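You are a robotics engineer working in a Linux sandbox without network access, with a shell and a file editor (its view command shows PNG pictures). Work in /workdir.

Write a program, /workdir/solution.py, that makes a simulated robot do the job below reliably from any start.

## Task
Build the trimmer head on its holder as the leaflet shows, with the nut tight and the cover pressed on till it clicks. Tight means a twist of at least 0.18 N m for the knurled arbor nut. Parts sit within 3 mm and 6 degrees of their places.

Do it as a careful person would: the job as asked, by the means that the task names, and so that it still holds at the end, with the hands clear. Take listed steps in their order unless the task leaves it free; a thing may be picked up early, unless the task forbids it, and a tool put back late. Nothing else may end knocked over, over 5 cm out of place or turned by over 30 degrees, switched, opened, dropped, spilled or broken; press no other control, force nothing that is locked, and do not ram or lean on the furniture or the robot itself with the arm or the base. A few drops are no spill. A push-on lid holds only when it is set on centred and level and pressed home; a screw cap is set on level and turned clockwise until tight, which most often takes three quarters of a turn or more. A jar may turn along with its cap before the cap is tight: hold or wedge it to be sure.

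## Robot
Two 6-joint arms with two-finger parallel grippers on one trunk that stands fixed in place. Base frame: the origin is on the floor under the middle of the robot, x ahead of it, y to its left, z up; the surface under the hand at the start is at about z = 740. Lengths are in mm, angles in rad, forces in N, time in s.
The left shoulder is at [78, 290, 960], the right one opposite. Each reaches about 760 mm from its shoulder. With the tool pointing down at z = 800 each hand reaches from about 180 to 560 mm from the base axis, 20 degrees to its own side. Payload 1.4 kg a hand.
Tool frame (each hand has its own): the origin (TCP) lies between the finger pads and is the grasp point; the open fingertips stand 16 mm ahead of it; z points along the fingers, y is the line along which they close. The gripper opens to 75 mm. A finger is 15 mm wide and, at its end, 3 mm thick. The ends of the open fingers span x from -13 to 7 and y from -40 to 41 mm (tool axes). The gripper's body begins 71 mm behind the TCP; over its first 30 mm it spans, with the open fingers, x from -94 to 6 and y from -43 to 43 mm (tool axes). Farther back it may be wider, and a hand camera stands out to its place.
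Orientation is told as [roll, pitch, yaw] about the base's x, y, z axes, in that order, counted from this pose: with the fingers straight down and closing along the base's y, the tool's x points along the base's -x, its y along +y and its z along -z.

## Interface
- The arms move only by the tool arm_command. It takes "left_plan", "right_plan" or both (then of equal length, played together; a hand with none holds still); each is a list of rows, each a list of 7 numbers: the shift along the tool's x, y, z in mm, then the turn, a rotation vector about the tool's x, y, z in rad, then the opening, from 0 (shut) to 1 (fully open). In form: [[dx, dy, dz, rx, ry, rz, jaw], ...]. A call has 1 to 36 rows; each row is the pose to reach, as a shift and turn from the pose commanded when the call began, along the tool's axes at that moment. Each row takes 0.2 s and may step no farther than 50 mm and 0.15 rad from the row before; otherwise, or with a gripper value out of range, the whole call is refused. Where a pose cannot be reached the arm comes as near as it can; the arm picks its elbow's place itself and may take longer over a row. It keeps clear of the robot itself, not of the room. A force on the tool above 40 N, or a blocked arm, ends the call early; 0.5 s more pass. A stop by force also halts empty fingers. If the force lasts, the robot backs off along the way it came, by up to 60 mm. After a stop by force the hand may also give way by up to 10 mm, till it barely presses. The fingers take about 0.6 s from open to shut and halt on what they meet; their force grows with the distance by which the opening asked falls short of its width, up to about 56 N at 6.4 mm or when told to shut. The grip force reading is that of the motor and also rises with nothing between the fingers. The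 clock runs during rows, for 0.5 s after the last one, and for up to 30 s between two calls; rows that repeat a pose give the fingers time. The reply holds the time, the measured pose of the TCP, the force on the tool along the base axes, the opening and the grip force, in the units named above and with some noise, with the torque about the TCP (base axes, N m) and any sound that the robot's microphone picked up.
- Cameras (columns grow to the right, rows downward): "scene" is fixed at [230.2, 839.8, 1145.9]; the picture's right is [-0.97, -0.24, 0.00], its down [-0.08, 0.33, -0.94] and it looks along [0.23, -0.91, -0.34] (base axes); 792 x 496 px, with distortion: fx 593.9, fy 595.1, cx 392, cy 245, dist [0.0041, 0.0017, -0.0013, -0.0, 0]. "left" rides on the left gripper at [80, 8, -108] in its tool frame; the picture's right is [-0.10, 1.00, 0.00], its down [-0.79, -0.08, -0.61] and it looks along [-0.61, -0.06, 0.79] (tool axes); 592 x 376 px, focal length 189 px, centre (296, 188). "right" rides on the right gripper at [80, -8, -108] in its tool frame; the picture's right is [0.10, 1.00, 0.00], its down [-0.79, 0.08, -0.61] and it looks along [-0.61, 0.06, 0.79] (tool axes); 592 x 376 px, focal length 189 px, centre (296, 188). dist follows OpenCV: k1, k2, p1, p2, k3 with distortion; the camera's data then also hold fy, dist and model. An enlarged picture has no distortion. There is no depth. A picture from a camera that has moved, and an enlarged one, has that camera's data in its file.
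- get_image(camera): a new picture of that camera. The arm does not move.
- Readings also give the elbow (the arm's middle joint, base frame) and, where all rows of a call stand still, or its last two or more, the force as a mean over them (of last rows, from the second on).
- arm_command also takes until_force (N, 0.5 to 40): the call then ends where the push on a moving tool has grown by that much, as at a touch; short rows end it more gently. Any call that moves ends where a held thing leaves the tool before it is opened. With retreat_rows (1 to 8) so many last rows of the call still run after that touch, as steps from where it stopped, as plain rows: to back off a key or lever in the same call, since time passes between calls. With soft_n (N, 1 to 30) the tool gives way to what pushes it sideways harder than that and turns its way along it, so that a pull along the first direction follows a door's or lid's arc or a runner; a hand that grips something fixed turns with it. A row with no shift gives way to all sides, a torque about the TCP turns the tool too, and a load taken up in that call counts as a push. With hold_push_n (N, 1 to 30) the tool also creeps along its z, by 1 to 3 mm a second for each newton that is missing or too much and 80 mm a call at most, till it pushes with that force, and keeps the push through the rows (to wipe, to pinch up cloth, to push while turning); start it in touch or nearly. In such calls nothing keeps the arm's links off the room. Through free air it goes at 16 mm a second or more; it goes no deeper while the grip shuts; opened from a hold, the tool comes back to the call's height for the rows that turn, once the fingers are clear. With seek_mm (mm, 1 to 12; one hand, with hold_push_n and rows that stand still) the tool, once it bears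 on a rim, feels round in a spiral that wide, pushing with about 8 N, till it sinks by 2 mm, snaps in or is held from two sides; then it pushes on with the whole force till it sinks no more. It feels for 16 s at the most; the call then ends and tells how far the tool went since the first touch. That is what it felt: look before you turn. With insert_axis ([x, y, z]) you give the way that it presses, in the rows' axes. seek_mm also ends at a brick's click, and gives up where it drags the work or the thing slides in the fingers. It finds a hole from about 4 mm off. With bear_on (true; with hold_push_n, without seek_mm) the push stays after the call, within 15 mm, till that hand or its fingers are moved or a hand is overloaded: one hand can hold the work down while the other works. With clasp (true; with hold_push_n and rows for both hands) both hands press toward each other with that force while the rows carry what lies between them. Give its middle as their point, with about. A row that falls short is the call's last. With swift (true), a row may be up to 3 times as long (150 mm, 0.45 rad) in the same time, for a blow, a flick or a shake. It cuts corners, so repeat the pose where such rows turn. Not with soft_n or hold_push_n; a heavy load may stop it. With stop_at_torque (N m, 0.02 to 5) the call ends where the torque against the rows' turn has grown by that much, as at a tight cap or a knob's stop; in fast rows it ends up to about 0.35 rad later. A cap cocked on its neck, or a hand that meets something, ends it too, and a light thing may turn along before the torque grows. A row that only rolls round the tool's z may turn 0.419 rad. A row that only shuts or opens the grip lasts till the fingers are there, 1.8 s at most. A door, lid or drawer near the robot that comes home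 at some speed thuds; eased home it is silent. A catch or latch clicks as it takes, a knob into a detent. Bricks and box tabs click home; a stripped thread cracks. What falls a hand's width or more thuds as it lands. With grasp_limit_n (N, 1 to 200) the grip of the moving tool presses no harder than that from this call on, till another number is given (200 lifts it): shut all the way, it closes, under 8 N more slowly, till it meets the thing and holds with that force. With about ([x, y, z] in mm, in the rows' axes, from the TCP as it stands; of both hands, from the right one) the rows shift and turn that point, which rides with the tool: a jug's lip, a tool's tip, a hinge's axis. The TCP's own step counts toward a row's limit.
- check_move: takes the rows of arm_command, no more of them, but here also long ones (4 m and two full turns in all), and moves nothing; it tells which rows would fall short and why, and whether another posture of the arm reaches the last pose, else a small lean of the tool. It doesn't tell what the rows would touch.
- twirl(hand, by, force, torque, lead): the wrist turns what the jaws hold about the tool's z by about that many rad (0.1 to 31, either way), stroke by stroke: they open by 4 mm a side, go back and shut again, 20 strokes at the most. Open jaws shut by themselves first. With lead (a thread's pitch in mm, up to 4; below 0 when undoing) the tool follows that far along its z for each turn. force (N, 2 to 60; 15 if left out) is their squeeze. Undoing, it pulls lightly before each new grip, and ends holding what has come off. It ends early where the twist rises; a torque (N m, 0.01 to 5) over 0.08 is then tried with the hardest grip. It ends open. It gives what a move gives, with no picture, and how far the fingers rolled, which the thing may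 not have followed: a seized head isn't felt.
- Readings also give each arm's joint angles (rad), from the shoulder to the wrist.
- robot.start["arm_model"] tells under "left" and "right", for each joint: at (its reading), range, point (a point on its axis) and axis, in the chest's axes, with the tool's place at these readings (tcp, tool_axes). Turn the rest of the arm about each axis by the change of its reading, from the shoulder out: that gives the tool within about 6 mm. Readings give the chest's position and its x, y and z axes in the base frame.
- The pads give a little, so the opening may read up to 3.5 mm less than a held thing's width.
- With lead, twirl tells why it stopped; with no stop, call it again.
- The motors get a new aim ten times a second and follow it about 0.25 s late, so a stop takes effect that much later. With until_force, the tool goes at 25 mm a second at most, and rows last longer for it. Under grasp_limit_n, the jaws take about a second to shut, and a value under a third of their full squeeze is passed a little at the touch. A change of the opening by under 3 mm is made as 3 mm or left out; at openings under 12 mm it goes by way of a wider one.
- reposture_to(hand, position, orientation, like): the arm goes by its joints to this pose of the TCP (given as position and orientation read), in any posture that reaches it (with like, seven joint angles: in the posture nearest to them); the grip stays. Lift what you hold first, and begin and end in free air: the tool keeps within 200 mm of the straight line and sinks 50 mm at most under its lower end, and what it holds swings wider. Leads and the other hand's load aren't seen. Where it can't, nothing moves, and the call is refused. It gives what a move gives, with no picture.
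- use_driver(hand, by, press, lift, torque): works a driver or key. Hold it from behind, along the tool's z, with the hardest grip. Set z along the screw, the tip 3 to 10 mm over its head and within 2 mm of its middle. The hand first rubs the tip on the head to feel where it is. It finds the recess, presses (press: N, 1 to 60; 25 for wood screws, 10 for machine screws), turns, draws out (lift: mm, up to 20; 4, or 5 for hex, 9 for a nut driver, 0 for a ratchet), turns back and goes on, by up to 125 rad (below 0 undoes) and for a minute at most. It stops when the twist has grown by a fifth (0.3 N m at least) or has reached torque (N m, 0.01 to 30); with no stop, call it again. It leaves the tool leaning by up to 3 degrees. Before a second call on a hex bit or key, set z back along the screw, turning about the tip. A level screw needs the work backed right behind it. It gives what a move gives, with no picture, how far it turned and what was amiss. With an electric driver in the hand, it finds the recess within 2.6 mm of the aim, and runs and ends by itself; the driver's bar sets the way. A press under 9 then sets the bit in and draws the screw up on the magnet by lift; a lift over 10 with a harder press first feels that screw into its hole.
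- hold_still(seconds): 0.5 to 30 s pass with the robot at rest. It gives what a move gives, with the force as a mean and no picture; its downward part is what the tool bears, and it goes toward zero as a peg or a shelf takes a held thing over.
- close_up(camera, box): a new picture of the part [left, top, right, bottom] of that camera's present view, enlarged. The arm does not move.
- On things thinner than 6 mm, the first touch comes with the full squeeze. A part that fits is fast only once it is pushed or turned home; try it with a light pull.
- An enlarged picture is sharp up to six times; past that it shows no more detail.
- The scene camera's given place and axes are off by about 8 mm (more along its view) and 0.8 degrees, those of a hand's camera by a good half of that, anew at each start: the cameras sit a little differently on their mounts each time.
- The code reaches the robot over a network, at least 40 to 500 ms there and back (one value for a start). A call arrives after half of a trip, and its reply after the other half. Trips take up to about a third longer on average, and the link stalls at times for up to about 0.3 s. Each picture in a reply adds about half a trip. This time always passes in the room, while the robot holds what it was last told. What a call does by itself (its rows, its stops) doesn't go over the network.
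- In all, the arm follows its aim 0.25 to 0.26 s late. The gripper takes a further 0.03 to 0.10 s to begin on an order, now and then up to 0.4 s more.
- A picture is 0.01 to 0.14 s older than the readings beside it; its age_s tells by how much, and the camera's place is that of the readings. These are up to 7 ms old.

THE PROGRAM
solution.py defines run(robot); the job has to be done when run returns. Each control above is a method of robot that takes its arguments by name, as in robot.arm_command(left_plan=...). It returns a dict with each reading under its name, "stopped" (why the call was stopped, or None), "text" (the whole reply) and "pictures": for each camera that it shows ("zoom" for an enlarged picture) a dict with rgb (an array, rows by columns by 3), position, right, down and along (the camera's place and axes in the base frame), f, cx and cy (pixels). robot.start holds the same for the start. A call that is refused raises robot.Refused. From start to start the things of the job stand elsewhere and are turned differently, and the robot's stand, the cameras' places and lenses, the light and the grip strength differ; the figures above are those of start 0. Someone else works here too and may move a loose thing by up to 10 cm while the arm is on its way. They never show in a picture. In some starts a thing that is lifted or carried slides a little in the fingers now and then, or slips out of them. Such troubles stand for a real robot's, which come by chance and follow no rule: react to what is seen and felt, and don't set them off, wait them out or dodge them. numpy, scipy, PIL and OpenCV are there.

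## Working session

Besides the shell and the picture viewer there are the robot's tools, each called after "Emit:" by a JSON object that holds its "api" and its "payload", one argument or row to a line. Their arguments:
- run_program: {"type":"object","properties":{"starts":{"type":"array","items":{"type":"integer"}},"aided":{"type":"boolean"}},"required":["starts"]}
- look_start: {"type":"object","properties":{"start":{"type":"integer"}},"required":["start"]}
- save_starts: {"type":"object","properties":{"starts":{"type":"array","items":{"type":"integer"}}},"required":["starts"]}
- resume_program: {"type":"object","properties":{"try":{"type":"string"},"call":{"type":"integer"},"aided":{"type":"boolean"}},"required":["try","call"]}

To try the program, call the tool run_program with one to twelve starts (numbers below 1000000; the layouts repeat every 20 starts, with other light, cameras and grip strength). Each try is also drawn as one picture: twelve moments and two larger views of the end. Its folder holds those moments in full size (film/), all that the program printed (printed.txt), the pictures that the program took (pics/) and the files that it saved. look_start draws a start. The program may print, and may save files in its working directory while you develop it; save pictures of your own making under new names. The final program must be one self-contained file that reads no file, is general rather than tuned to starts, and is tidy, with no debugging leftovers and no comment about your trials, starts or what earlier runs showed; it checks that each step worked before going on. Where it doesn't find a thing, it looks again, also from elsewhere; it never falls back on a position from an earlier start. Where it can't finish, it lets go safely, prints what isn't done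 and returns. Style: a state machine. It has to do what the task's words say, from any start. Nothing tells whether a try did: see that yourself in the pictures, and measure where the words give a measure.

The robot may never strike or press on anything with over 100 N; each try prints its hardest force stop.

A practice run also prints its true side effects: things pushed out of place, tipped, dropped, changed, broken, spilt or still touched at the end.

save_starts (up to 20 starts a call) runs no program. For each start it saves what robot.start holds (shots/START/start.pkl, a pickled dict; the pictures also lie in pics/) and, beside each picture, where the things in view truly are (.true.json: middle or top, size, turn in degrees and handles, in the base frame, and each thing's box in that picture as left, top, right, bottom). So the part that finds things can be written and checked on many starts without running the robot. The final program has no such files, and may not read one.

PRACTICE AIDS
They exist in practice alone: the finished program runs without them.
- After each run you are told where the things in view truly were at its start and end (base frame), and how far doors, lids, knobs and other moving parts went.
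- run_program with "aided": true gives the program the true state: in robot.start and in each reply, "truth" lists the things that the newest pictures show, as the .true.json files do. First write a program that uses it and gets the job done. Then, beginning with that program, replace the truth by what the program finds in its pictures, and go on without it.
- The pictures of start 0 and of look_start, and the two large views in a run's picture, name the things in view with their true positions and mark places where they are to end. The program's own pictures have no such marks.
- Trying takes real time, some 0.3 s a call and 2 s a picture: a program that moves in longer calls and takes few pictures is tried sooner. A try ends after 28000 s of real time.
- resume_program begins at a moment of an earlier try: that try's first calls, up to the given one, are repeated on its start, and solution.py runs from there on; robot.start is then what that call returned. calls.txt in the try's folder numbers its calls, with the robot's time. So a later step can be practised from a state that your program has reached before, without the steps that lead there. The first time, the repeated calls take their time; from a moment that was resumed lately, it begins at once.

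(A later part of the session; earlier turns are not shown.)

```bash
cd /workdir; cat src/50_arm.py src/60_bench.py
```

```text
# ---------------------------------------------------------------- the arms

SHOULDER = np.array([60.0, 300.0, 960.0])
UPPER_ARM, FOREARM, ELBOW_KINK = 264.0, np.hypot(245, 60), np.arctan2(60, 245)
WRIST_TO_TCP = np.array([44.0, 0.0, 166.3])
JOINT_LOW = np.array([-2.5, -1.5, ELBOW_KINK + 0.1, -1.5, 0.1, -2.0])
JOINT_HIGH = np.array([2.9, 2.0, 3.0, 1.5, 3.05, 2.0])
STIFFNESS = np.array([80, 80, 80, 10, 10, 10]) * 1000.0   # N mm / rad
TRAIL = np.array([4.5, 10, 9, 8, 7, 6]) * 1e-3            # rad by which friction holds a joint behind its aim
PLAY = np.array([2.5, 0, 0, 0, 0, 0]) * 1e-3              # rad by which a link trails its motor
SHAKE = np.array([14, 28, -28, 32, 30, 25]) * 1e-3         # rad of shaking that frees each joint
ROW_LIMIT = np.array([45.0, 0.14])                        # mm and rad in one row of a plan
FULL_GAP = 75.0
PINCH = np.array([-1.5, 0.0, 12.0])                       # the spot of the fingertips that takes a part


class Trouble(Exception):
    """A step did not go as it should."""


def forward(side, joints):
    """The tool's pose at these joint angles, and each joint's twist."""
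    s = SIDE[side]
    links = ((frame(SHOULDER * [1, s, 1]), (0, 0, -s)), (shift(20), (0, 1, 0)), (shift(z=UPPER_ARM), (0, 1, 0)),
             (shift(-60, 0, 245), (0, 1, 0)), (frame((0, 0, 74), [[-1, 0, 0], [0, 0, s], [0, s, 0]]), (s, 0, 0)),
             (np.eye(4), (0, 0, s)))
    pose, points, axes = np.eye(4), [], []
    for (link, axis), angle in zip(links, joints):
        pose = pose @ link @ turn(*np.multiply(axis, angle))
        points.append(pose[:3, 3])
        axes.append(pose[:3, :3] @ axis)
    return pose @ frame(DOWN @ WRIST_TO_TCP, DOWN), np.c_[np.cross(points, axes), axes].T


def jacobian(side, joints, point):
    """How each joint shifts a point of the tool's frame."""
    pose, twists = forward(side, joints)
    return twists[:3] + np.cross(twists[3:].T, apply(pose, point)).T


def inverse(side, pose):
    """The joint angles for a tool pose, elbow up; the elbow comes out straight where it is too far."""
    s = SIDE[side]
    x, y, z = apply(pose, -WRIST_TO_TCP) - SHOULDER * [1, s, 1]
    bearing = np.arctan2(y, x)
    wrist = rot((0, 0, -bearing)) @ pose[:3, :3] @ DOWN
    pitch = np.arctan2(wrist[0, 2], wrist[2, 2])
    out, up = np.hypot(x, y) - 20 + 74 * np.sin(pitch), z + 74 * np.cos(pitch)
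    bend = np.arccos(np.clip((out ** 2 + up ** 2 - UPPER_ARM ** 2 - FOREARM ** 2) / (2 * UPPER_ARM * FOREARM), -1, 1))
    shoulder = np.arctan2(out, up) - np.arctan2(FOREARM * np.sin(bend), UPPER_ARM + FOREARM * np.cos(bend))
    elbow = bend + ELBOW_KINK
    return np.array([-s * bearing, shoulder, elbow, np.pi + pitch - shoulder - elbow,
                     np.pi / 2 - s * np.arcsin(np.clip(wrist[1, 2], -1, 1)), s * np.arctan2(wrist[1, 0], wrist[1, 1])])


def leaning(place, yaw, lean):
    """The tool's pose with its pinch at the place, closing level, the fingers leaning away along the yaw."""
    return frame(place, rot((0, 0, yaw)) @ rot((0, -lean, 0)) @ DOWN) @ frame(-PINCH)


def camera_pose(picture):
    u, _, v = np.linalg.svd(np.c_[picture["right"], picture["down"], picture["along"]])
    return frame(picture["position"], u @ v)


def read_pose(reply, side):
    axes = Rotation.from_euler("xyz", reply[side + "_orientation"]).as_matrix() @ DOWN
    return frame(reply[side + "_position"], axes)


class Hand(Node):
    """A tool's true pose: that of the read joint angles plus offsets, which are its unknowns."""

    units = np.full(6, DEG)

    def __init__(self, side, joints):
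        super().__init__(None)
        self.side, self.joints, self.offsets, self.slack = side, joints, np.zeros(6), np.zeros(6)
        self.nudge(0)

    def twists(self):
        return self.joint_twists

    def nudge(self, step):
        self.offsets = self.offsets + step
        self.local, self.joint_twists = forward(self.side, self.joints + self.offsets + self.slack)

    def follow(self, joints, shaken=False):
        self.slack = np.clip(self.slack + self.joints - joints, -PLAY, PLAY) * (not shaken)
        self.joints = joints
        self.nudge(0)


class Arm:
    """Moves one hand to true poses, making up for the joints' offsets, sag, friction and play."""

    def __init__(self, robot, side, belief):
        self.robot, self.side, self.belief = robot, side, belief
        pose, picture = read_pose(robot.start, side), robot.start["pictures"][side]
        self.hand = Hand(side, inverse(side, pose))
        self.camera = Camera(side, picture, inv(pose) @ camera_pose(picture), self.hand)
        self.fingers = [Node(np.eye(4), self.hand, FINGER) for _ in range(2)]
        self.body = Node(np.eye(4), self.hand, BODY)
        belief.assume(self.hand, (1, 1, 1, 2, 2, 2))
        belief.assume(self.camera, (3.5, 3.5, 8, 0.5, 0.5, 0.5))
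        self.aim, self.sag = self.hand.joints, np.zeros(6)
        self.opening, self.parked, self.heard = FULL_GAP, False, ""
        self.note(robot.start)

    @property
    def pose(self):
        return self.hand.pose

    def note(self, reply):
        """Take in the readings of a reply."""
        joints = inverse(self.side, read_pose(reply, self.side))
        moved = np.abs(joints - self.hand.joints)
        self.belief.loosen(self.hand, (np.minimum(moved / 2, 0.002) + 0.004 * moved + 0.0002) / DEG)
        self.hand.follow(joints)
        self.gap = reply[self.side + "_finger_gap"]
        self.force = np.array(reply.get(self.side + "_mean force", reply[self.side + "_wrist_force"]))
        self.torque = np.array(reply[self.side + "_torque"])
        self.heard += " ".join(line for line in reply["text"].splitlines() if "sound" in line or "hear" in line)
        self.fingers[0].local = shift(y=self.gap / 2)
        self.fingers[1].local = shift(y=-self.gap / 2) @ np.diag([1.0, -1, 1, 1])

    def joints_for(self, pose):
        return inverse(self.side, pose) - self.hand.offsets

    def leeway(self, pose):
        """How far, in rad, the tightest joint is from its limit at this pose."""
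        joints = inverse(self.side, pose)
        both = np.array([joints, joints - self.hand.offsets])
        return min((both - JOINT_LOW).min(), (JOINT_HIGH - both).min())

    def strain(self, joints, point, force):
        """The change of aim that makes a point of the tool's frame press with this force (N)."""
        return jacobian(self.side, joints, point).T @ force / STIFFNESS

    def at_ease(self):
        """The aim at which no joint is urged to move."""
        return self.hand.joints + self.sag

    def stride(self, one, other):
        """The shift and the turn of the tool between two sets of joint angles."""
        step = as_vector(inv(forward(self.side, one)[0]) @ forward(self.side, other)[0])
        return np.linalg.norm(step.reshape(2, 3), axis=1)

    def play(self, aims, rest=2, **options):
        """Run through these joint aims, one to a row, and stay on the last for so many more rows."""
        path = [self.aim]
        for aim in np.clip(list(aims) + [aims[-1]] * rest, JOINT_LOW, JOINT_HIGH):
            path += list(np.linspace(path[-1], aim, int((self.stride(path[-1], aim) / ROW_LIMIT).max()) + 2)[1:])
        for batch in np.array_split(path[1:], (len(path) + 34) // 36):
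            origin = inv(forward(self.side, self.aim)[0])
            rows = [[*as_vector(origin @ forward(self.side, aim)[0]).tolist(), self.opening / FULL_GAP] for aim in batch]
            reply = self.robot.arm_command(**{self.side + "_plan": rows}, **options)
            self.aim, self.parked = batch[-1], False
            self.note(reply)
            if reply["stopped"]:
                self.aim = self.hand.joints
                raise Trouble(reply["stopped"])

    def follow(self, path, push=0.0, point=PINCH, **options):
        """Run through these joint angles, aiming ahead by what each joint will trail, and push down by so many N."""
        ways = np.tanh(np.diff([self.hand.joints + self.hand.slack, *path], axis=0) / 0.0005)
        strains = [self.strain(joints, point, -push * UP) for joints in path]
        self.play(np.array(path) + self.sag + ways * (TRAIL + PLAY) + strains, **options)

    def go(self, pose, pace=30.0, straight=False, **options):
        """Go to a pose at so many mm a row, evenly in the joints or else in a straight line."""
        if self.leeway(pose) < 0:
            raise Trouble("a pose is out of reach")
        start = self.pose
        first, last = self.joints_for(start), self.joints_for(pose)

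        def along(part):
            return self.joints_for(blend(start, pose, part)) if straight else first + (last - first) * part

        samples = [along(part) for part in np.linspace(0, 1, 7)]
        count = int(6 * max((self.stride(a, b) / (pace, 0.1)).max() for a, b in zip(samples, samples[1:]))) + 1
        self.follow([along((k + 1) / count) for k in range(count)], **options)

    def rise(self, height, pace=12.0):
        self.go(shift(z=height) @ self.pose, pace, straight=True)

    def swing(self, point):
        """How a point of the tool moves for each mm that the shoulder lets it sink, and the shoulder's turn for that."""
        column = jacobian(self.side, self.hand.joints, point)[:, 1]
        return column / -column[2], 1 / -column[2]

    def settle(self, pose, point, above, within):
        """Bring a point of the tool's frame to where the shoulder alone would lower it to its place at the pose.

        Joints that stick cannot be nudged finely, so they are shaken round their aims, ever less, till they rest there."""
        goal = apply(pose, point)
        for tried in range(8):
            here = apply(self.pose, point)
            slope, height = self.swing(point)[0], here[2] - goal[2]
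            miss = np.linalg.norm(here + slope * height - goal)
            askew = np.linalg.norm(rotvec(pose[:3, :3] @ self.pose[:3, :3].T))
            if miss < within * (1 + tried / 8) and abs(height - above) < 1.2 + above / 3 and askew < 1.2 * DEG:
                break
            joints, slack = self.joints_for(shift(*(-slope * above)) @ pose), self.hand.slack
            self.play([joints + self.sag + SHAKE * (-1) ** k * (1 - k / 14) for k in range(15)], rest=1)
            self.belief.loosen(self.hand, np.abs(slack) / DEG)
            self.hand.follow(self.hand.joints, shaken=True)
            self.sag = self.sag + 0.4 * (joints - self.hand.joints)
        DEV.log("   settle", tried, "h %.1f" % height, (here + slope * height - goal)[:2], self.sag * 1000)  #DEV
        return tried

    def sink(self, point, depth, push=0.0, wiggle=0.0):
        """Lower a point of the tool by the shoulder alone; then press it down, and all round sideways, by so many N."""
        shoulder = np.eye(6)[1]
        start, angle = self.at_ease() + shoulder * TRAIL, self.swing(point)[1] * depth
        aims = [start + shoulder * angle * part for part in np.linspace(0, 1, int(depth / 2.5) + 2)]
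        forces = [(0, 0, -push * part) for part in (0, 0.3, 0.6, 1, 1)]
        if wiggle:
            sizes = wiggle * np.r_[np.linspace(0.3, 1, 13), 0.8, 0.5, 0.2, 0]
            forces += [(size * np.cos(k * np.pi / 3), size * np.sin(k * np.pi / 3), -push) for k, size in enumerate(sizes)]
        self.play(aims + [aims[-1] + self.strain(self.hand.joints, point, force) for force in forces])

    def set_gap(self, gap, **options):
        self.opening = float(np.clip(gap, 0, FULL_GAP))
        self.play([self.at_ease()], rest=3, **options)

    def park_pose(self):
        return leaning((410, SHOULDER[1] * SIDE[self.side], 1195), 0, 70 * DEG)

    def park_by_joints(self):
        """Go to the park pose in a way that also makes the commanded pose known."""
        pose = self.park_pose()
        joints = inverse(self.side, pose)
        reply = self.robot.reposture_to(
            hand=self.side, position=pose[:3, 3].tolist(), like=np.insert(joints, 2, 0).tolist(),
            orientation=Rotation.from_matrix(pose[:3, :3] @ DOWN).as_euler("xyz").tolist())
        self.note(reply)
        self.aim, self.parked = joints, True


# ---------------------------------------------------------------- what is where

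SEEN = 0.15           # least support for a thing to count as seen in a picture
LYING = (25, 25, 0.15, 0.1, 0.1, 10)


class Part(Node):
    """A thing of the job; its parent is the bench, a hand or the holder, and None while it is not found."""

    def __init__(self, kind):
        super().__init__(np.eye(4), None, kind.shape)
        self.kind = kind

    @property
    def place(self):
        return self.pose[:3, 3]

    @property
    def points(self):
        return apply(self.pose, self.shape.vertices)


class Workplace:
    """The cameras, the arms and the things, and the ways to see where they are."""

    def __init__(self, robot):
        self.robot, self.belief = robot, Belief()
        picture = robot.start["pictures"]["scene"]
        self.scene = Camera("scene", picture, camera_pose(picture))
        self.bench = Node(shift(z=BENCH_Z))
        self.belief.assume(self.scene, (7, 7, 16, 0.8, 0.8, 0.8))
        self.belief.assume(self.bench, (0, 0, 1.5, 0.1, 0.1, 0))
        self.arms = {side: Arm(robot, side, self.belief) for side in SIDE}
        self.holder = Part(HOLDER)
        self.parts = [Part(kind) for kind in (CUP, HOUSING, NUT, EYELET, EYELET, SPRING, SPOOL, COVER)]
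        for part in [self.holder] + self.parts:
            self.belief.assume(part, LYING)

    def known(self):
        return [part for part in [self.holder] + self.parts if part.parent]

    def blockers(self):
        return self.known() + [node for arm in self.arms.values() for node in arm.fingers + [arm.body]]

    def attach(self, part, parent, pose, spread):
        part.parent, part.local = parent, inv(parent.pose) @ pose
        self.belief.assume(part, spread)

    def measure(self, pairs, least=SEEN):
        """Refine the belief with those (view, thing) pairs that show well; gives each pair's support."""
        pairs = [(view, thing) for view, thing in pairs if view and len(view.outline(thing, self.blockers())[0]) > 9]
        supports, before = dict.fromkeys(pairs, 0.0), self.belief.remember()
        while pairs:
            for view, thing in pairs:
                doubt = self.belief.doubt(view, thing) / view.scale(thing)
                if doubt > 3:
                    reach = min(2.5 * doubt, 50)
                    score, pose = scan(view, thing, reach, others=self.blockers(), grain=max(reach / 35, 0.6), level=False)[0]
                    if score > 0.05:
                        self.belief.observe(view, thing, pose)
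            supports.update(zip(pairs, self.belief.fit(pairs, self.blockers(), widest=6)))
            if min(supports[pair] for pair in pairs) >= least:
                break
            pairs = [pair for pair in pairs if supports[pair] >= least]
            self.belief.recall(before)
        DEV.measured(self, supports)  #DEV
        return supports

    def look(self, arm, groups, fingers=False):
        """One picture of each group by the hand's camera and one of all by the scene's; gives the best supports."""
        things = list(dict.fromkeys(thing for group in groups for thing in group))
        pairs = []
        for group in groups:
            view = arm.camera.frame_in(self.robot, np.concatenate([thing.points for thing in group]), 12)
            pairs += [(view, thing) for thing in group]
        tips = apply(arm.pose, [(0, y, z) for y in (-arm.gap / 2, arm.gap / 2) for z in (-20, 16)])
        view = self.scene.frame_in(self.robot, np.concatenate([tips] + [thing.points for thing in things]), 12)
        supports = self.measure(pairs + [(view, thing) for thing in things + arm.fingers * fingers])
        return {thing: max([0] + [s for (_, seen), s in supports.items() if seen is thing]) for thing in things}

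    def sight_fingers(self, arm):
        """Learn how the hand's camera sits, from the fingers."""
        points = np.concatenate([apply(finger.pose, FINGER.vertices[:16]) for finger in arm.fingers])
        view = arm.camera.frame_in(self.robot, points, 15)
        supports = self.belief.fit([(view, finger) for finger in arm.fingers], arm.fingers)
        DEV.measured(self, {(view, f): s for f, s in zip(arm.fingers, supports)})  #DEV
        return min(supports)

    # ------------------------------------------------------------ searching

    def spots(self, around=None, reach=0.0):
        """Places on the bench, 60 mm apart, that a hand can get to; only those near a given place, if any."""
        grid = np.stack(np.meshgrid(np.arange(270, 760, 60), np.arange(-450, 451, 60), [BENCH_Z]), -1).reshape(-1, 3)
        keep = np.hypot(grid[:, 0] - SHOULDER[0], np.abs(grid[:, 1]) - SHOULDER[1]) < 740
        if around is not None:
            keep &= np.linalg.norm((grid - around)[:, :2], axis=1) < reach + 43
        return grid[keep]

    def pictures_of(self, camera, spots, zoom):
        """Enlarged pictures that together show all of these spots that the camera can see."""
        pixels, depth = camera.whole.project(spots)
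        pixels = pixels[camera.whole.within(pixels) & (depth > 30)]
        pixels = pixels[pixels[:, 1] < (camera.whole.size[1] if camera is self.scene else camera.whole.centre[1])]
        views, half = [], 0.42 * camera.whole.size / zoom
        while len(pixels):
            near = pixels[pixels[:, 0] <= pixels[:, 0].min() + 2 * half[0]]
            near = near[near[:, 1] <= near[:, 1].min() + 2 * half[1]]
            middle = (near.min(0) + near.max(0)) / 2
            views.append(camera.box(self.robot, middle, zoom))
            pixels = pixels[np.any(np.abs(pixels - middle) > half + 0.01, axis=1)]
        return views

    def stands_free(self, view, kind, pose):
        """Whether a part could stand here: apart from the other things, not behind one, with bench around it."""
        eye, middle = view.node.pose[:3, 3], apply(pose, [kind.shape.middle])
        if any(np.linalg.norm(other.place - pose[:3, 3]) < kind.radius + min(other.kind.radius, 55) - 3
               for other in self.known() if other.parent is self.bench):
            return False
        if kind.radius > 20:
            return True
        if any(other.shape.hides(apply(inv(other.pose), eye), apply(inv(other.pose), middle))[0]
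               for other in self.blockers()):
            return False
        angles = np.arange(16) * np.pi / 8
        ring = view.project(middle)[0] + np.c_[np.cos(angles), np.sin(angles)] * 24 * view.scale(Node(pose, shape=kind.shape))
        bench = view.colours(view.project(self.spots())[0])
        around = view.colours(ring)
        return len(bench) < 5 or np.sum(np.abs(around / np.median(bench, axis=0) - 1).max(1) < 0.13) >= 7

    def candidates(self, views, kind, spots):
        """Poses at which the views seem to show this kind of part, the likeliest first."""
        yaws = np.arange(-4, 5) * 8 * DEG if kind is HOLDER else kind.yaws(np.pi / 6) if kind.keyed else [0.0]
        found = []
        for spot in spots:
            view = min(views, key=lambda v: np.abs(v.project(spot)[0] / v.size - 0.5).max())
            pixel, depth = view.project(spot)
            if not view.within(pixel, -20):
                continue
            cells = [(0, 0)] if depth > 500 else oblong(15, 15)
            for x, y in cells:
                ghost = Node(frame(spot + (x, y, 0)), shape=kind.shape)
                score, pose = scan(view, ghost, 30 / len(cells) ** 0.5, yaws, self.blockers(), grain=1.5)[0]
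                if score > 0.04 and view.tinted(kind, pose) > kind.share and self.stands_free(view, kind, pose):
                    found.append((score, pose))
        DEV.log("candidates", kind.name, views[0].node.name, [(round(s, 2), p[:2, 3].round().tolist()) for s, p in sorted(found, key=lambda e: -e[0])[:5]])  #DEV
        return distinct(found, lambda one, other: np.linalg.norm((one - other)[:2, 3]) > 15)

    def confirm(self, part, camera, pose, reach=6.0):
        """Take a close picture of where the part may lie, and put it there in the belief if it shows."""
        kind, part.parent = part.kind, None
        view = camera.frame_in(self.robot, apply(pose, kind.shape.vertices), reach + 8)
        if not view:
            return False
        yaws = np.arange(-9, 9) * 1.5 * DEG if kind is HOLDER else kind.yaws(kind.period / (24 if kind.keyed else 8))
        guesses = distinct(scan(view, Node(pose, shape=kind.shape), reach, yaws, self.blockers(), grain=0.7),
                           lambda one, other: abs(wrap(heading(one) - heading(other), kind.period)) > kind.period / 10)
        before, fits = self.belief.remember(), []
        for guess in guesses[:5]:
            self.attach(part, self.bench, guess, LYING)
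            self.belief.observe(view, part, guess)
            support = self.belief.fit([(view, part)], self.blockers(), widest=max(kind.radius / 10, 2.5))[0]
            if support > kind.clear and view.tinted(kind, part.pose) > kind.share:
                fits.append((evidence(view, part, self.blockers()), self.belief.remember()))
            DEV.log("    guess", kind.name, "yaw %.0f support %.2f evidence %.1f tint %.2f" % (heading(part.pose) / DEG, support, evidence(view, part, self.blockers()), view.tinted(kind, part.pose)), part.place)  #DEV
            self.belief.recall(before)
        if fits:
            self.belief.recall(max(fits, key=lambda fit: fit[0])[1])
            DEV.measured(self, {(view, part): 1}, "confirmed")  #DEV
        return bool(fits)

    def search(self, parts, camera, spots):
        """Look for these parts around the spots, the big ones first."""
        views = self.pictures_of(camera, spots, 2.0)
        for part in sorted(parts, key=lambda p: -p.kind.radius * p.kind.height) if views else []:
            part.parent = None
            near = spots if part is not self.holder else spots[np.abs(spots[:, 1]) < 200]
            any(self.confirm(part, camera, pose) for pose in self.candidates(views, part.kind, near)[:3])

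    # ------------------------------------------------------------ keeping clear

    def obstacles(self, without=None):
        """Upright cylinders (x, y, radius, top) around the things on the bench and the holder."""
        rows = [(*part.place[:2], part.kind.radius + 1, part.points[:, 2].max())
                for part in self.known() if part not in (without, self.holder) and not isinstance(part.parent, Hand)]
        if self.holder.parent:
            posts = [(0, 0, 27, 69), (0, 0, 43, 24), (0, 0, 66, 6), (45, 0, 19, 50), (75, 0, 19, 56), (105, 0, 19, 56)]
            posts += [(x, y, 16, 13) for x, y in oblong(44, 54)]
            rows += [(*apply(self.holder.pose, (x, y, 0))[:2], radius, BENCH_Z + top) for x, y, radius, top in posts]
        return np.array(rows).reshape(-1, 4)


def hand_spheres(gap):
    """Balls (x, y, z, radius) in the tool's frame that cover the low parts of a hand."""
    finger = [(2, 2, 13, 4), (-5, 2, 13, 4), (2, 3, 0, 5), (-16, 3, 0, 5), (0, 6, -18, 8), (-32, 6, -18, 8),
              (-4, 13, -45, 13), (-45, 13, -42, 13), (-85, 13, -53, 13)]
    balls = [(x, side * (y + gap / 2), z, r) for x, y, z, r in finger for side in (1, -1)]
    balls += [(-4, y, -71, 14) for y in (-32, 0, 32)] + [(87, 0, -118, 22), (50, 0, -120, 12), (15, 0, -120, 12)]
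    return np.array(balls, float)


def clearance(pose, balls, obstacles):
    """The least distance, in mm, from the balls at this pose of the tool to the obstacles."""
    centres = apply(pose, balls[:, :3])[:, None]
    aside = np.linalg.norm(centres[..., :2] - obstacles[:, :2], axis=2) - obstacles[:, 2]
    return float(np.min(np.maximum(aside, centres[..., 2] - obstacles[:, 3]) - balls[:, 3:], initial=100))
```

```bash
cd /workdir; cat src/70_job.py; cat dev/wrap.py
```

```text
# ---------------------------------------------------------------- the job

HOVER = 50.0          # height over a grip from which the part is looked at
SPARE = 22.0          # how much wider than a part the fingers open for it
NUT_LEAN = 37 * DEG
PITCH = 1.5
TIGHT = 0.32          # N m read: what is asked, the joints' friction and a margin
OVERVIEWS = (((500, 170), -10), ((440, 260), 5), ((560, 300), 0), ((420, 60), -35))


@dataclass
class Grasp:
    arm: Arm
    yaw: float          # of the hand as it takes the part
    lean: float
    aside: float        # where the pinch is along the closing line, from the part's axis
    skew: float         # by how much the closing fingers will turn the part
    seat_yaw: float     # of the hand as it puts the part in

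    def pose(self, kind, foot, yaw):
        return leaning(foot + rot((0, 0, yaw)) @ (0, self.aside, kind.grip_height), yaw, self.lean)


class Job:
    """A state machine: each state is a method that does its step, checks it and returns the next state."""

    def __init__(self, robot):
        self.world = Workplace(robot)
        self.todo = list(self.world.parts)
        self.grasp, self.setbacks = None, 0

    @property
    def part(self):
        return self.todo[0]

    @property
    def arm(self):
        return self.grasp.arm

    def fitted(self, kind):
        return [part for part in self.world.parts if part.kind is kind and part not in self.todo]

    # ------------------------------------------------------------ getting about

    def travel(self, arm, goal, carrying=None):
        """Take the hand to the goal, as high over the things as it takes."""
        for other in self.world.arms.values():
            if other is not arm and not other.parked:
                self.park(other)
        self.cross(arm, goal, carrying)

    def park(self, arm):
        self.cross(arm, arm.park_pose())
        arm.parked = True

    def cross(self, arm, goal, carrying=None):
        balls, obstacles = hand_spheres(max(arm.gap, arm.opening)), self.world.obstacles()
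        if carrying:
            rim = apply(carrying.local, carrying.shape.vertices[::3])
            balls = np.r_[balls, np.c_[rim, np.zeros(len(rim))]]

        def raised(pose, level):
            pose = shift(z=max(level - pose[2, 3], 0)) @ pose
            inward = SHOULDER[:2] * (1, SIDE[arm.side]) - pose[:2, 3]
            steps = (shift(*(inward * part)) @ pose for part in np.arange(0, 0.5, 0.01))
            return next((step for step in steps if arm.leeway(step) > 0.08), pose)

        for level in np.arange(BENCH_Z + 90, BENCH_Z + 260, 10):
            ends = [raised(pose, level) for pose in (arm.pose, goal)]
            path = np.linspace(*(inverse(arm.side, pose) for pose in ends), 30)[1:-1]
            if min(clearance(forward(arm.side, joints)[0], balls, obstacles) for joints in path) > 20:
                break
        if ends[0][2, 3] > arm.pose[2, 3] + 3:
            arm.go(ends[0], 20, straight=True, rest=0)
        if ends[1][2, 3] > goal[2, 3] + 3:
            arm.go(ends[1], rest=1)
            arm.go(goal, 15, straight=True)
        else:
            arm.go(goal)

    # ------------------------------------------------------------ planning a grasp

    def seat_of(self, part):
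        """The pose in which the part is home."""
        holder = self.world.holder.pose
        if part.kind in (CUP, HOUSING, NUT, SPRING):
            return holder @ shift(z=part.kind.seat) @ turn(z=np.pi / 2)
        housing = self.fitted(HOUSING)[0]
        level = upright((*housing.place[:2], holder[2, 3] + part.kind.seat), heading(housing.pose))
        if part.kind is not EYELET:
            return level
        slots = sorted((level @ shift(x) for x in (45, -45)), key=lambda slot: slot[1, 3])
        taken = [eyelet.place for eyelet in self.fitted(EYELET)]
        return next(slot for slot in slots if all(np.linalg.norm(slot[:3, 3] - place) > 30 for place in taken))

    def plan(self, part):
        """The grasp that is easiest on the arm and keeps farthest from the other things."""
        kind, seat = part.kind, self.seat_of(part)
        obstacles, balls = self.world.obstacles(without=part), hand_spheres(min(kind.grip_width + SPARE, FULL_GAP))

        def effort(arm, pose, lift):
            leeway = min(arm.leeway(pose), arm.leeway(shift(z=lift) @ pose))
            joints = inverse(arm.side, pose)
            return (np.inf if leeway < 0.1 else 0.3 / leeway) + (joints[4] - np.pi / 2) ** 2 + 0.4 * joints[5] ** 2

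        def crowding(pose):
            room = clearance(pose, balls, obstacles)
            return np.inf if room < 3 else 8 / room

        options = []
        yaws = np.arange(-120, 121, 6) * DEG
        for arm, lean, aside in product(self.world.arms.values(), np.arange(22, 50, 3) * DEG,
                                        {kind.grip_aside, -kind.grip_aside}):
            grasp = Grasp(arm, 0, lean, aside, 0, 0)

            def placing(yaw):
                return effort(arm, grasp.pose(kind, seat[:3, 3], yaw), kind.entry - kind.seat + 25)

            if not kind.keyed:
                best = min(yaws, key=placing)
                ways = [(yaw, 0, best) for yaw in yaws]
            else:
                across = heading(part.pose) + np.pi / 2
                skews = np.arange(-24, 25, 6) * DEG if kind is EYELET else [0]
                angles = [0] if kind is EYELET else np.arange(42, 139, 6) * DEG
                ways = [(wrap(across + angle + half + skew), skew, wrap(heading(seat) + np.pi / 2 + angle, np.pi))
                        for angle in angles for half in (0, np.pi) for skew in skews]
            for yaw, skew, seat_yaw in ways:
                pose = grasp.pose(kind, part.place, yaw)
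                cost = 0.5 * effort(arm, pose, HOVER)
                if cost < np.inf:
                    cost += crowding(pose) + placing(seat_yaw) + 2 * lean ** 2 + 4 * abs(skew)
                    options.append((cost, Grasp(arm, yaw, lean, aside, skew, seat_yaw)))
        cost, grasp = min(options, key=lambda option: option[0], default=(np.inf, None))
        if cost == np.inf:
            raise Trouble(f"no hand can get at the {kind.name}")
        DEV.log("plan", kind.name, grasp.arm.side, np.round([cost, grasp.yaw / DEG, grasp.lean / DEG, grasp.aside, grasp.skew / DEG, grasp.seat_yaw / DEG], 1))  #DEV
        return grasp

    # ------------------------------------------------------------ the states

    def survey(self):
        world = self.world
        for arm in world.arms.values():
            arm.park_by_joints()
        world.search(world.parts + [world.holder], world.scene, world.spots())
        if not world.holder.parent:
            raise Trouble("the holder is not in sight")
        return self.calibrate

    def calibrate(self):
        """Each hand looks at its fingers and at the holder from two sides, which shows its true pose."""
        world = self.world
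        for side in ("right", "left"):
            arm, sign = world.arms[side], SIDE[side]
            for (x, y, z), yaw, lean, gap in (((-45, 45, 150), -35, 28, FULL_GAP), ((-20, 10, 125), 5, 38, 20)):
                arm.opening = gap
                self.travel(arm, leaning(world.holder.place + (x, y * sign, z), yaw * sign * DEG, lean * DEG))
                world.sight_fingers(arm)
                if world.look(arm, [[world.holder]], fingers=True)[world.holder] < SEEN:
                    raise Trouble(f"the {side} hand does not see the holder")
        return self.find

    def find(self):
        world, part = self.world, self.part
        for (x, y), yaw in OVERVIEWS:
            for arm in world.arms.values():
                if not part.parent:
                    sign = SIDE[arm.side]
                    self.travel(arm, leaning((x, y * sign, BENCH_Z + 160), yaw * sign * DEG, 25 * DEG))
                    world.search([part], arm.camera, world.spots(arm.pose[:3, 3], 230))
        if not part.parent:
            raise Trouble(f"the {part.kind.name} is nowhere to be seen")
        return self.approach

    def grip_pose(self):
        return self.grasp.pose(self.part.kind, self.part.place, self.grasp.yaw)

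    def approach(self):
        world, part = self.world, self.part
        self.grasp = self.plan(part)
        self.arm.opening = min(part.kind.grip_width + SPARE, FULL_GAP)
        self.travel(self.arm, shift(z=HOVER) @ self.grip_pose())
        if not world.confirm(part, self.arm.camera, part.pose, 14):
            raise Trouble("lost")
        world.look(self.arm, [[part]], fingers=True)
        self.grasp = self.plan(part)
        self.arm.go(shift(z=part.kind.height - part.kind.grip_height + 16) @ self.grip_pose(), 12, straight=True)
        world.belief.loosen(part, np.array((1, 1, 0, 0, 0, 3)))
        if world.look(self.arm, [[part]], fingers=True)[part] < SEEN:
            raise Trouble("lost")
        return self.take

    def take(self):
        world, arm, part, kind = self.world, self.arm, self.part, self.part.kind
        goal = self.grip_pose()
        arm.go(shift(z=4) @ goal, 6, straight=True)
        arm.settle(goal, PINCH, 0, 1.2)
        DEV.log("grip error", DEV.error(arm.pose, goal, PINCH), arm.force)  #DEV
        arm.set_gap(0, grasp_limit_n=kind.squeeze)
        arm.play([arm.aim], rest=3)
        DEV.log("gap", arm.gap, arm.force)  #DEV
        held = inv(arm.pose) @ upright(part.place, heading(part.pose) + self.grasp.skew)
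        held[1, 3] = (inv(goal) @ part.pose)[1, 3]
        world.attach(part, arm.hand, arm.pose @ held, (1.5, 1.5, 1.5, 2, 2, 2))
        arm.rise(25)
        expected = part.pose  #DEV
        if world.look(arm, [[part]])[part] < SEEN:
            raise Trouble("not held")
        DEV.log("in hand", DEV.error(part.pose, expected), arm.gap)  #DEV
        return self.carry

    def hand_pose_for(self, height):
        """The hand's pose that has the held part over its seat, with its foot at this height on the holder."""
        part = self.part
        seat = self.seat_of(part)
        yaw = self.grasp.seat_yaw + heading(leaning((0, 0, 0), 0, self.grasp.lean) @ part.local)
        if part.kind.keyed:
            yaw += wrap(heading(seat) - yaw, np.pi)
        return upright(seat[:3, 3] + UP * (height - part.kind.seat), yaw) @ inv(part.local)

    def height(self):
        """How high the part's foot is on the holder."""
        return self.part.place[2] - self.world.holder.place[2]

    def miss(self):
        """How far the part's foot is from being over its seat."""
        return (self.part.place - self.seat_of(self.part)[:3, 3])[:2]

    def watch(self):
        """Look at the part and the holder; gives the part's support."""
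        world, part = self.world, self.part
        world.belief.loosen(part, np.array((0.3, 0.3, 0.3, 0.5, 0.5, 0.5)))
        marks = [world.holder] + self.fitted(HOUSING)
        groups = [marks + [part]] + [[part]] * (part.kind.radius < 20)
        support = world.look(self.arm, groups)[part]
        if support < 0.3:
            world.belief.loosen(part, np.array((4, 4, 4, 6, 6, 6)))
            support = world.look(self.arm, groups)[part]
        DEV.log("watch h %.1f" % self.height(), self.miss(), DEV.error(part.pose, self.hand_pose_for(0) @ part.local)[3:], self.arm.force)  #DEV
        return support

    def carry(self):
        self.travel(self.arm, self.hand_pose_for(self.part.kind.entry + 22), self.part)
        self.watch()
        return self.align

    def align(self):
        arm, part, entry = self.arm, self.part, self.part.kind.entry
        arm.go(self.hand_pose_for(entry + 8), 6, straight=True)
        for _ in range(4):
            if not arm.settle(self.hand_pose_for(entry), part.local[:3, 3], 6, 0.7 if _ else 0.5) and _:
                break
            self.watch()
        return self.insert

    def insert(self):
        arm, part, kind = self.arm, self.part, self.part.kind
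        arm.sink(part.local[:3, 3], self.height() - kind.entry + 1.5, push=2.5)
        DEV.log("sunk h %.1f" % self.height(), self.miss(), arm.force)  #DEV
        if self.height() > kind.entry - 2.5:
            arm.sink(part.local[:3, 3], 0, push=3, wiggle=2)
            DEV.log("wiggled h %.1f" % self.height(), self.miss(), arm.force)  #DEV
        while kind.seat + 1 < self.height() < kind.entry - 2:
            before = self.height()
            arm.go(self.hand_pose_for(max(before - 8, kind.seat)), 3, straight=True, push=1, point=part.local[:3, 3])
            DEV.log("lower h %.1f" % self.height(), self.miss(), arm.force)  #DEV
            if self.height() > before - 1.5:
                arm.sink(part.local[:3, 3], 0, push=3, wiggle=2)
                DEV.log("wiggled h %.1f" % self.height(), self.miss(), arm.force)  #DEV
                if self.height() > before - 1.5:
                    break
        self.watch()
        if kind is NUT:
            return self.start_thread
        if self.height() > kind.entry - 2:
            self.setbacks += 1
            if self.setbacks > 5:
                raise Trouble("it does not go in")
            arm.rise(10, 5)
            return self.align
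        return self.release

    def nut_pose(self, yaw):
        return leaning(self.part.place + UP * (NUT.grip_height - 1), yaw, NUT_LEAN)

    def stroke_ends(self):
        """The hand's yaws between which it can turn the nut clockwise."""
        yaws = [yaw for yaw in np.arange(-120, 121, 3) * DEG if self.arm.leeway(self.nut_pose(yaw)) > 0.3]
        return yaws[-1], yaws[0]

    def wind(self, start, end, step=0.11, **options):
        """Turn the hand about the nut's axis."""
        yaws = np.linspace(start, end, int(abs(end - start) / step) + 2)[1:]
        self.arm.follow([self.arm.joints_for(self.nut_pose(yaw)) for yaw in yaws], rest=1, **options)
        DEV.log("  wind", DEV.error(self.arm.pose, self.nut_pose(end), PINCH), self.arm.force, self.arm.torque[2], self.arm.gap)  #DEV

    def start_thread(self):
        world, nut = self.world, self.part
        world.attach(nut, world.holder, upright(self.seat_of(nut)[:3, 3] + UP * (self.height() - NUT.seat)),
                     (0.5, 0.5, 2, 1, 1, 1))
        self.wind(self.grasp.seat_yaw, self.stroke_ends()[1], push=2)
        return self.screw

    def screw(self):
        """Run the nut down, some strokes at a time, till the twist rises."""
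        arm, nut = self.arm, self.part
        high, low = self.stroke_ends()
        for stroke in range(4):
            arm.set_gap(NUT.grip_width + 14)
            self.wind(low, high)
            if not stroke:
                self.world.belief.loosen(nut, np.array((0, 0, 1.5, 0, 0, 0)))
                self.watch()
                arm.settle(self.nut_pose(high), PINCH, 0, 2)
            arm.set_gap(0, grasp_limit_n=NUT.squeeze)
            if self.height() < NUT.seat + 0.6:
                return self.tighten
            self.wind(high, low, push=1)
            nut.nudge(np.r_[0, 0, -PITCH * (high - low) / (2 * np.pi), 0, 0, 0])
        return self.screw

    def tighten(self):
        """Turn on in small steps till the measured twist is well over what is asked."""
        arm = self.arm
        high, low = self.stroke_ends()
        for _ in range(6):
            arm.set_gap(0, grasp_limit_n=38)
            yaws, firm = np.arange(high, low, -9 * DEG), 0
            for start, end in zip(yaws, yaws[1:]):
                self.wind(start, end, step=0.05, push=1)
                firm += arm.torque[2] > TIGHT
                if firm == 2:
                    return self.release
            arm.set_gap(NUT.grip_width + 14)
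            self.wind(low, high)
            arm.settle(self.nut_pose(high), PINCH, 0, 2)
        raise Trouble("the nut does not get tight")

    def release(self):
        world, arm, part = self.world, self.arm, self.part
        arm.set_gap(arm.gap + 10)
        world.attach(part, world.holder, part.pose, (1, 1, 2, 1.5, 1.5, 2))
        arm.rise(part.kind.entry - part.kind.seat + 25)
        self.watch()
        self.todo.pop(0)
        self.setbacks = 0
        return self.find if self.todo else None

    def run(self, state=None):
        state = state or self.survey
        while state:
            DEV.enter(self, state)  #DEV
            state = state()


def run(robot):
    Job(robot).run()


import pickle, sys, types, os, traceback, time
np.set_printoptions(precision=2, suppress=True, linewidth=200)
class Spy:
    def __init__(s, robot): s.r = robot; s.start = robot.start; s.Refused = robot.Refused; s.n = 0
    def __getattr__(s, name):
        def call(**k):
            r = getattr(s.r, name)(**k); s.n += 1; DEV.calls = s.n
            if 'clock' in r: DEV.clock = r['clock']
            extra = [l for l in r['text'].splitlines() if not l.startswith(('left', 'right', 'chest', 'clock'))] if name != 'close_up' else []
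            if extra: DEV.log('  reply:', extra)
            return r
        return call
class Stop(BaseException): pass
class DEV:
    calls = 0; clock = 0; k = 0; f = None
    @staticmethod
    def log(*a):
        if DEV.f is None: DEV.f = open('log.txt', 'w')
        print('[%d %.0fs]' % (DEV.calls, DEV.clock), *a, file=DEV.f, flush=True)
    @staticmethod
    def error(T, goal, point=(0, 0, 0)):
        return np.r_[apply(T, point) - apply(goal, point), rotvec(T[:3, :3] @ goal[:3, :3].T) / DEG].round(1)
    @staticmethod
    def measured(world, supports, note=''):
        views = list(dict.fromkeys(v for v, t in supports)); out = []; ims = []
        for v in views:
            im = v.rgb.copy()
            mine = [(t, s) for (w, t), s in supports.items() if w is v]
            for k, (t, s) in enumerate(mine):
                for u, w in np.round(v.project(apply(t.pose, v.outline(t, world.blockers())[0]))[0]).astype(int): im[w:w + 2, u:u + 2] = [(0, 255, 0), (255, 0, 0), (0, 255, 255), (255, 255, 0)][k % 4]
            if v.node.name != 'scene': im = im[::-1, ::-1]
            ims.append(cv2.resize(im, (592, 376), interpolation=cv2.INTER_AREA))
            out.append(v.node.name[0] + ':' + ','.join('%s %d' % (t.kind.name.split()[-1][:4] if hasattr(t, 'kind') else 'f', s * 100) for t, s in mine))
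        DEV.k += 1
        if ims: cv2.imwrite('v%03d.jpg' % DEV.k, np.hstack(ims)[..., ::-1])
        DEV.log('  v%03d' % DEV.k, note, ' | '.join(out))
    @staticmethod
    def enter(job, state):
        name = state.__name__ + ':' + (job.part.kind.name.split()[-1] if job.todo else '')
        DEV.log('==', name)
        class P(pickle.Pickler):
            def persistent_id(s, o):
                if isinstance(o, Spy): return 'robot'
                if isinstance(o, (Shape, Kind)): return shared()[id(o)]
                if isinstance(o, (type, types.FunctionType)) and globals().get(o.__name__) is o: return o.__name__
        P(open('s%03d.pkl' % DEV.calls, 'wb')).dump((job, state.__name__, DEV.calls, DEV.k))
        if name == STOP: raise Stop
def shared():
    d = {}
    for n, o in list(globals().items()):
        if isinstance(o, (Shape, Kind)): d[id(o)] = n
        if isinstance(o, Kind): d[id(o.shape)] = n + '.shape'
    return d
def load(path, robot):
    class U(pickle.Unpickler):
        def persistent_load(s, n): return robot if n == 'robot' else eval(n)
    return U(open(path, 'rb')).load()
def run(robot):
    spy = Spy(robot); t0 = time.process_time()
    try:
        if RESUME:
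            job, name, spy.n, DEV.k = load(RESUME, spy); DEV.calls = spy.n
            job.run(getattr(job, RESUME_STATE or name))
        else:
            job = Job(spy); job.run()
    except Stop: pass
    except Exception: DEV.log(traceback.format_exc()); print('CRASH', traceback.format_exc()[-300:])
    DEV.log('cpu %.0f' % (time.process_time() - t0), [(p.kind.name.split()[-1], p.place.round(1).tolist(), round(heading(p.pose) / DEG)) for p in job.world.known()])
```

```bash
cd /workdir; ls dev runs; cat dev/t18.py | head -40; cat dev/lib2.py; ls runs/022_start3 | head -50; tail -20 runs/022_start3/log.txt | cut -c1-220; ls runs/022_start3/pics | tail -8
```

```text
dev:
base.py
cams.pkl
exp1.py
exp10.py
exp11.py
exp2.py
exp3.py
exp4.py
exp5.py
exp6.py
exp7.py
exp8.py
exp9.py
finger.pkl
fit1.pkl
kin.py
kin0.py
lib.py
lib2.py
p0_geom.py
p1_mesh.py
p2_view.py
plot.py
scenecams.pkl
shapefit.py
shapes_par.py
survey.py
t1.py
t10.py
t11.py
t12.py
t13.py
t14.py
t15.py
t16.py
t17.py
t18.py
t19.py
t2.py
t20.py
t3.py
t4.py
t5.py
t6.py
t7.py
t8.py
t9.py
wrap.py

runs:
002_start3
003_start3
004_start14
004_start16
004_start3
005_start3
006_start3
007_start18
007_start19
007_start5
007_start9
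008_start1
009_start1
010_start20
010_start22
010_start25
010_start26
010_start27
010_start30
010_start31
010_start33
010_start35
010_start37
011_start3
012_start3
013_start3
013_start30
013_start33
014_start3
014_start30
015_start0
015_start10
015_start11
015_start2
015_start4
015_start6
015_start7
015_start8
016_start3
017_start3
017_start30
018_start3
018_start30
019_start3
020_start3
021_start3
022_start3
from lib2 import *
def load_view(f,node=None):
    p=json.load(open(f[:-3]+'json')); p['rgb']=cv2.imread(f)[...,::-1].copy()
    return View(p,node or Node(campose(p)))
if __name__=='__main__':
  ims=[]
  for f,kind,xy in (('009',HOUSING,(496,297)),('010',HOUSING,(496,297)),('014',SPRING,(461,-57)),('015',SPRING,(461,-57)),('015',EYELET,(461,-57)),('017',SPRING,(594,132)),('017',EYELET,(594,132))):
    v=load_view('../runs/012_start3/pics/%s_zoom.png'%f)
    t0=time.time()
    print(f,kind.name,[int(100*scan(v,Node(upright((*xy,740),y),shape=kind.shape),8,[0],grain=.7)[0]) for y in kind.yaws(15*DEG)])
    s,T=scan(v,Node(upright((*xy,740)),shape=kind.shape),8,kind.yaws(15*DEG),grain=.7)
    n=Node(T,shape=kind.shape); b=Belief(); b.assume(n,(2,2,.1,.1,.1,8)); sup=b.fit([(v,n)],widest=2.5)
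    print('  ',s,heading(T)/DEG,sup,heading(n.pose)/DEG,n.pose[:3,3],time.time()-t0)
    im=draw(v,[n],z=4 if kind.radius<20 else 1,crop=True,step=2); ims.append(cv2.resize(im,(int(im.shape[1]*400/im.shape[0]),400)))
  cv2.imwrite('/tmp/m.png',np.hstack(ims[1:5])[...,::-1])
import pickle, glob, json, os, time, sys
from plot import *
for f in sorted(glob.glob('/workdir/src/[0-9]*.py')): exec(compile(open(f).read(),f,'exec'))
np.set_printoptions(precision=2,suppress=True,linewidth=200)
_s=open('/workdir/dev/lib.py').read(); exec(_s[_s.index('def campose'):])
calls.txt
film
film.png
log.txt
pics
printed.txt
s175.pkl
s176.pkl
s199.pkl
s219.pkl
s241.pkl
s263.pkl
s275.pkl
s297.pkl
s302.pkl
solution.py
v044.jpg
v045.jpg
v046.jpg
v047.jpg
v048.jpg
v049.jpg
[302 617s] watch h 55.1 [0.14 0.09] [-0.2 -0.  30.8] [ 0.35  0.01 -1.69]
[302 617s] == find:eyelet
[302 617s] == approach:eyelet
[302 617s] plan line eyelet left [  2.2 -10.   40.    0.    0.    1.3]
[306 623s]     guess line eyelet yaw -97 support 0.30 evidence 70.1 tint 1.00 [474.56 187.01 738.2 ]
[306 623s]     guess line eyelet yaw -96 support 0.30 evidence 76.5 tint 1.00 [480.95 185.45 738.5 ]
[306 623s]     guess line eyelet yaw 77 support 0.26 evidence 53.2 tint 1.00 [480.88 184.75 738.67]
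[306 623s]     guess line eyelet yaw 22 support 0.18 evidence 35.7 tint 1.00 [468.1  177.65 738.41]
[306 623s]     guess line eyelet yaw -46 support 0.15 evidence 28.3 tint 1.00 [474.18 194.54 738.29]
[306 623s] Traceback (most recent call last):
  File "solution.py", line 1496, in run
    job.run(getattr(job, RESUME_STATE or name))
    ~~~~~~~^^^^^^^^^^^^^^^^^^^^^^^^^^^^^^^^^^^^
  File "solution.py", line 1427, in run
    state = state()
  File "solution.py", line 1258, in approach
    raise Trouble("lost")
<run_path>.Trouble: lost

[306 623s] cpu 4 [('holder', [550.9, 7.5, 738.3], 1), ('cup', [550.9, 7.0, 776.2], -19), ('housing', [551.0, 7.9, 789.2], -89), ('nut', [551.2, 7.7, 793.3], 0), ('eyelet', [586.7, 149.9, 738.0], 119), ('spring', [453.1, 
349_zoom.json
349_zoom.png
350_zoom.json
350_zoom.png
351_zoom.json
351_zoom.png
355_zoom.json
355_zoom.png
```

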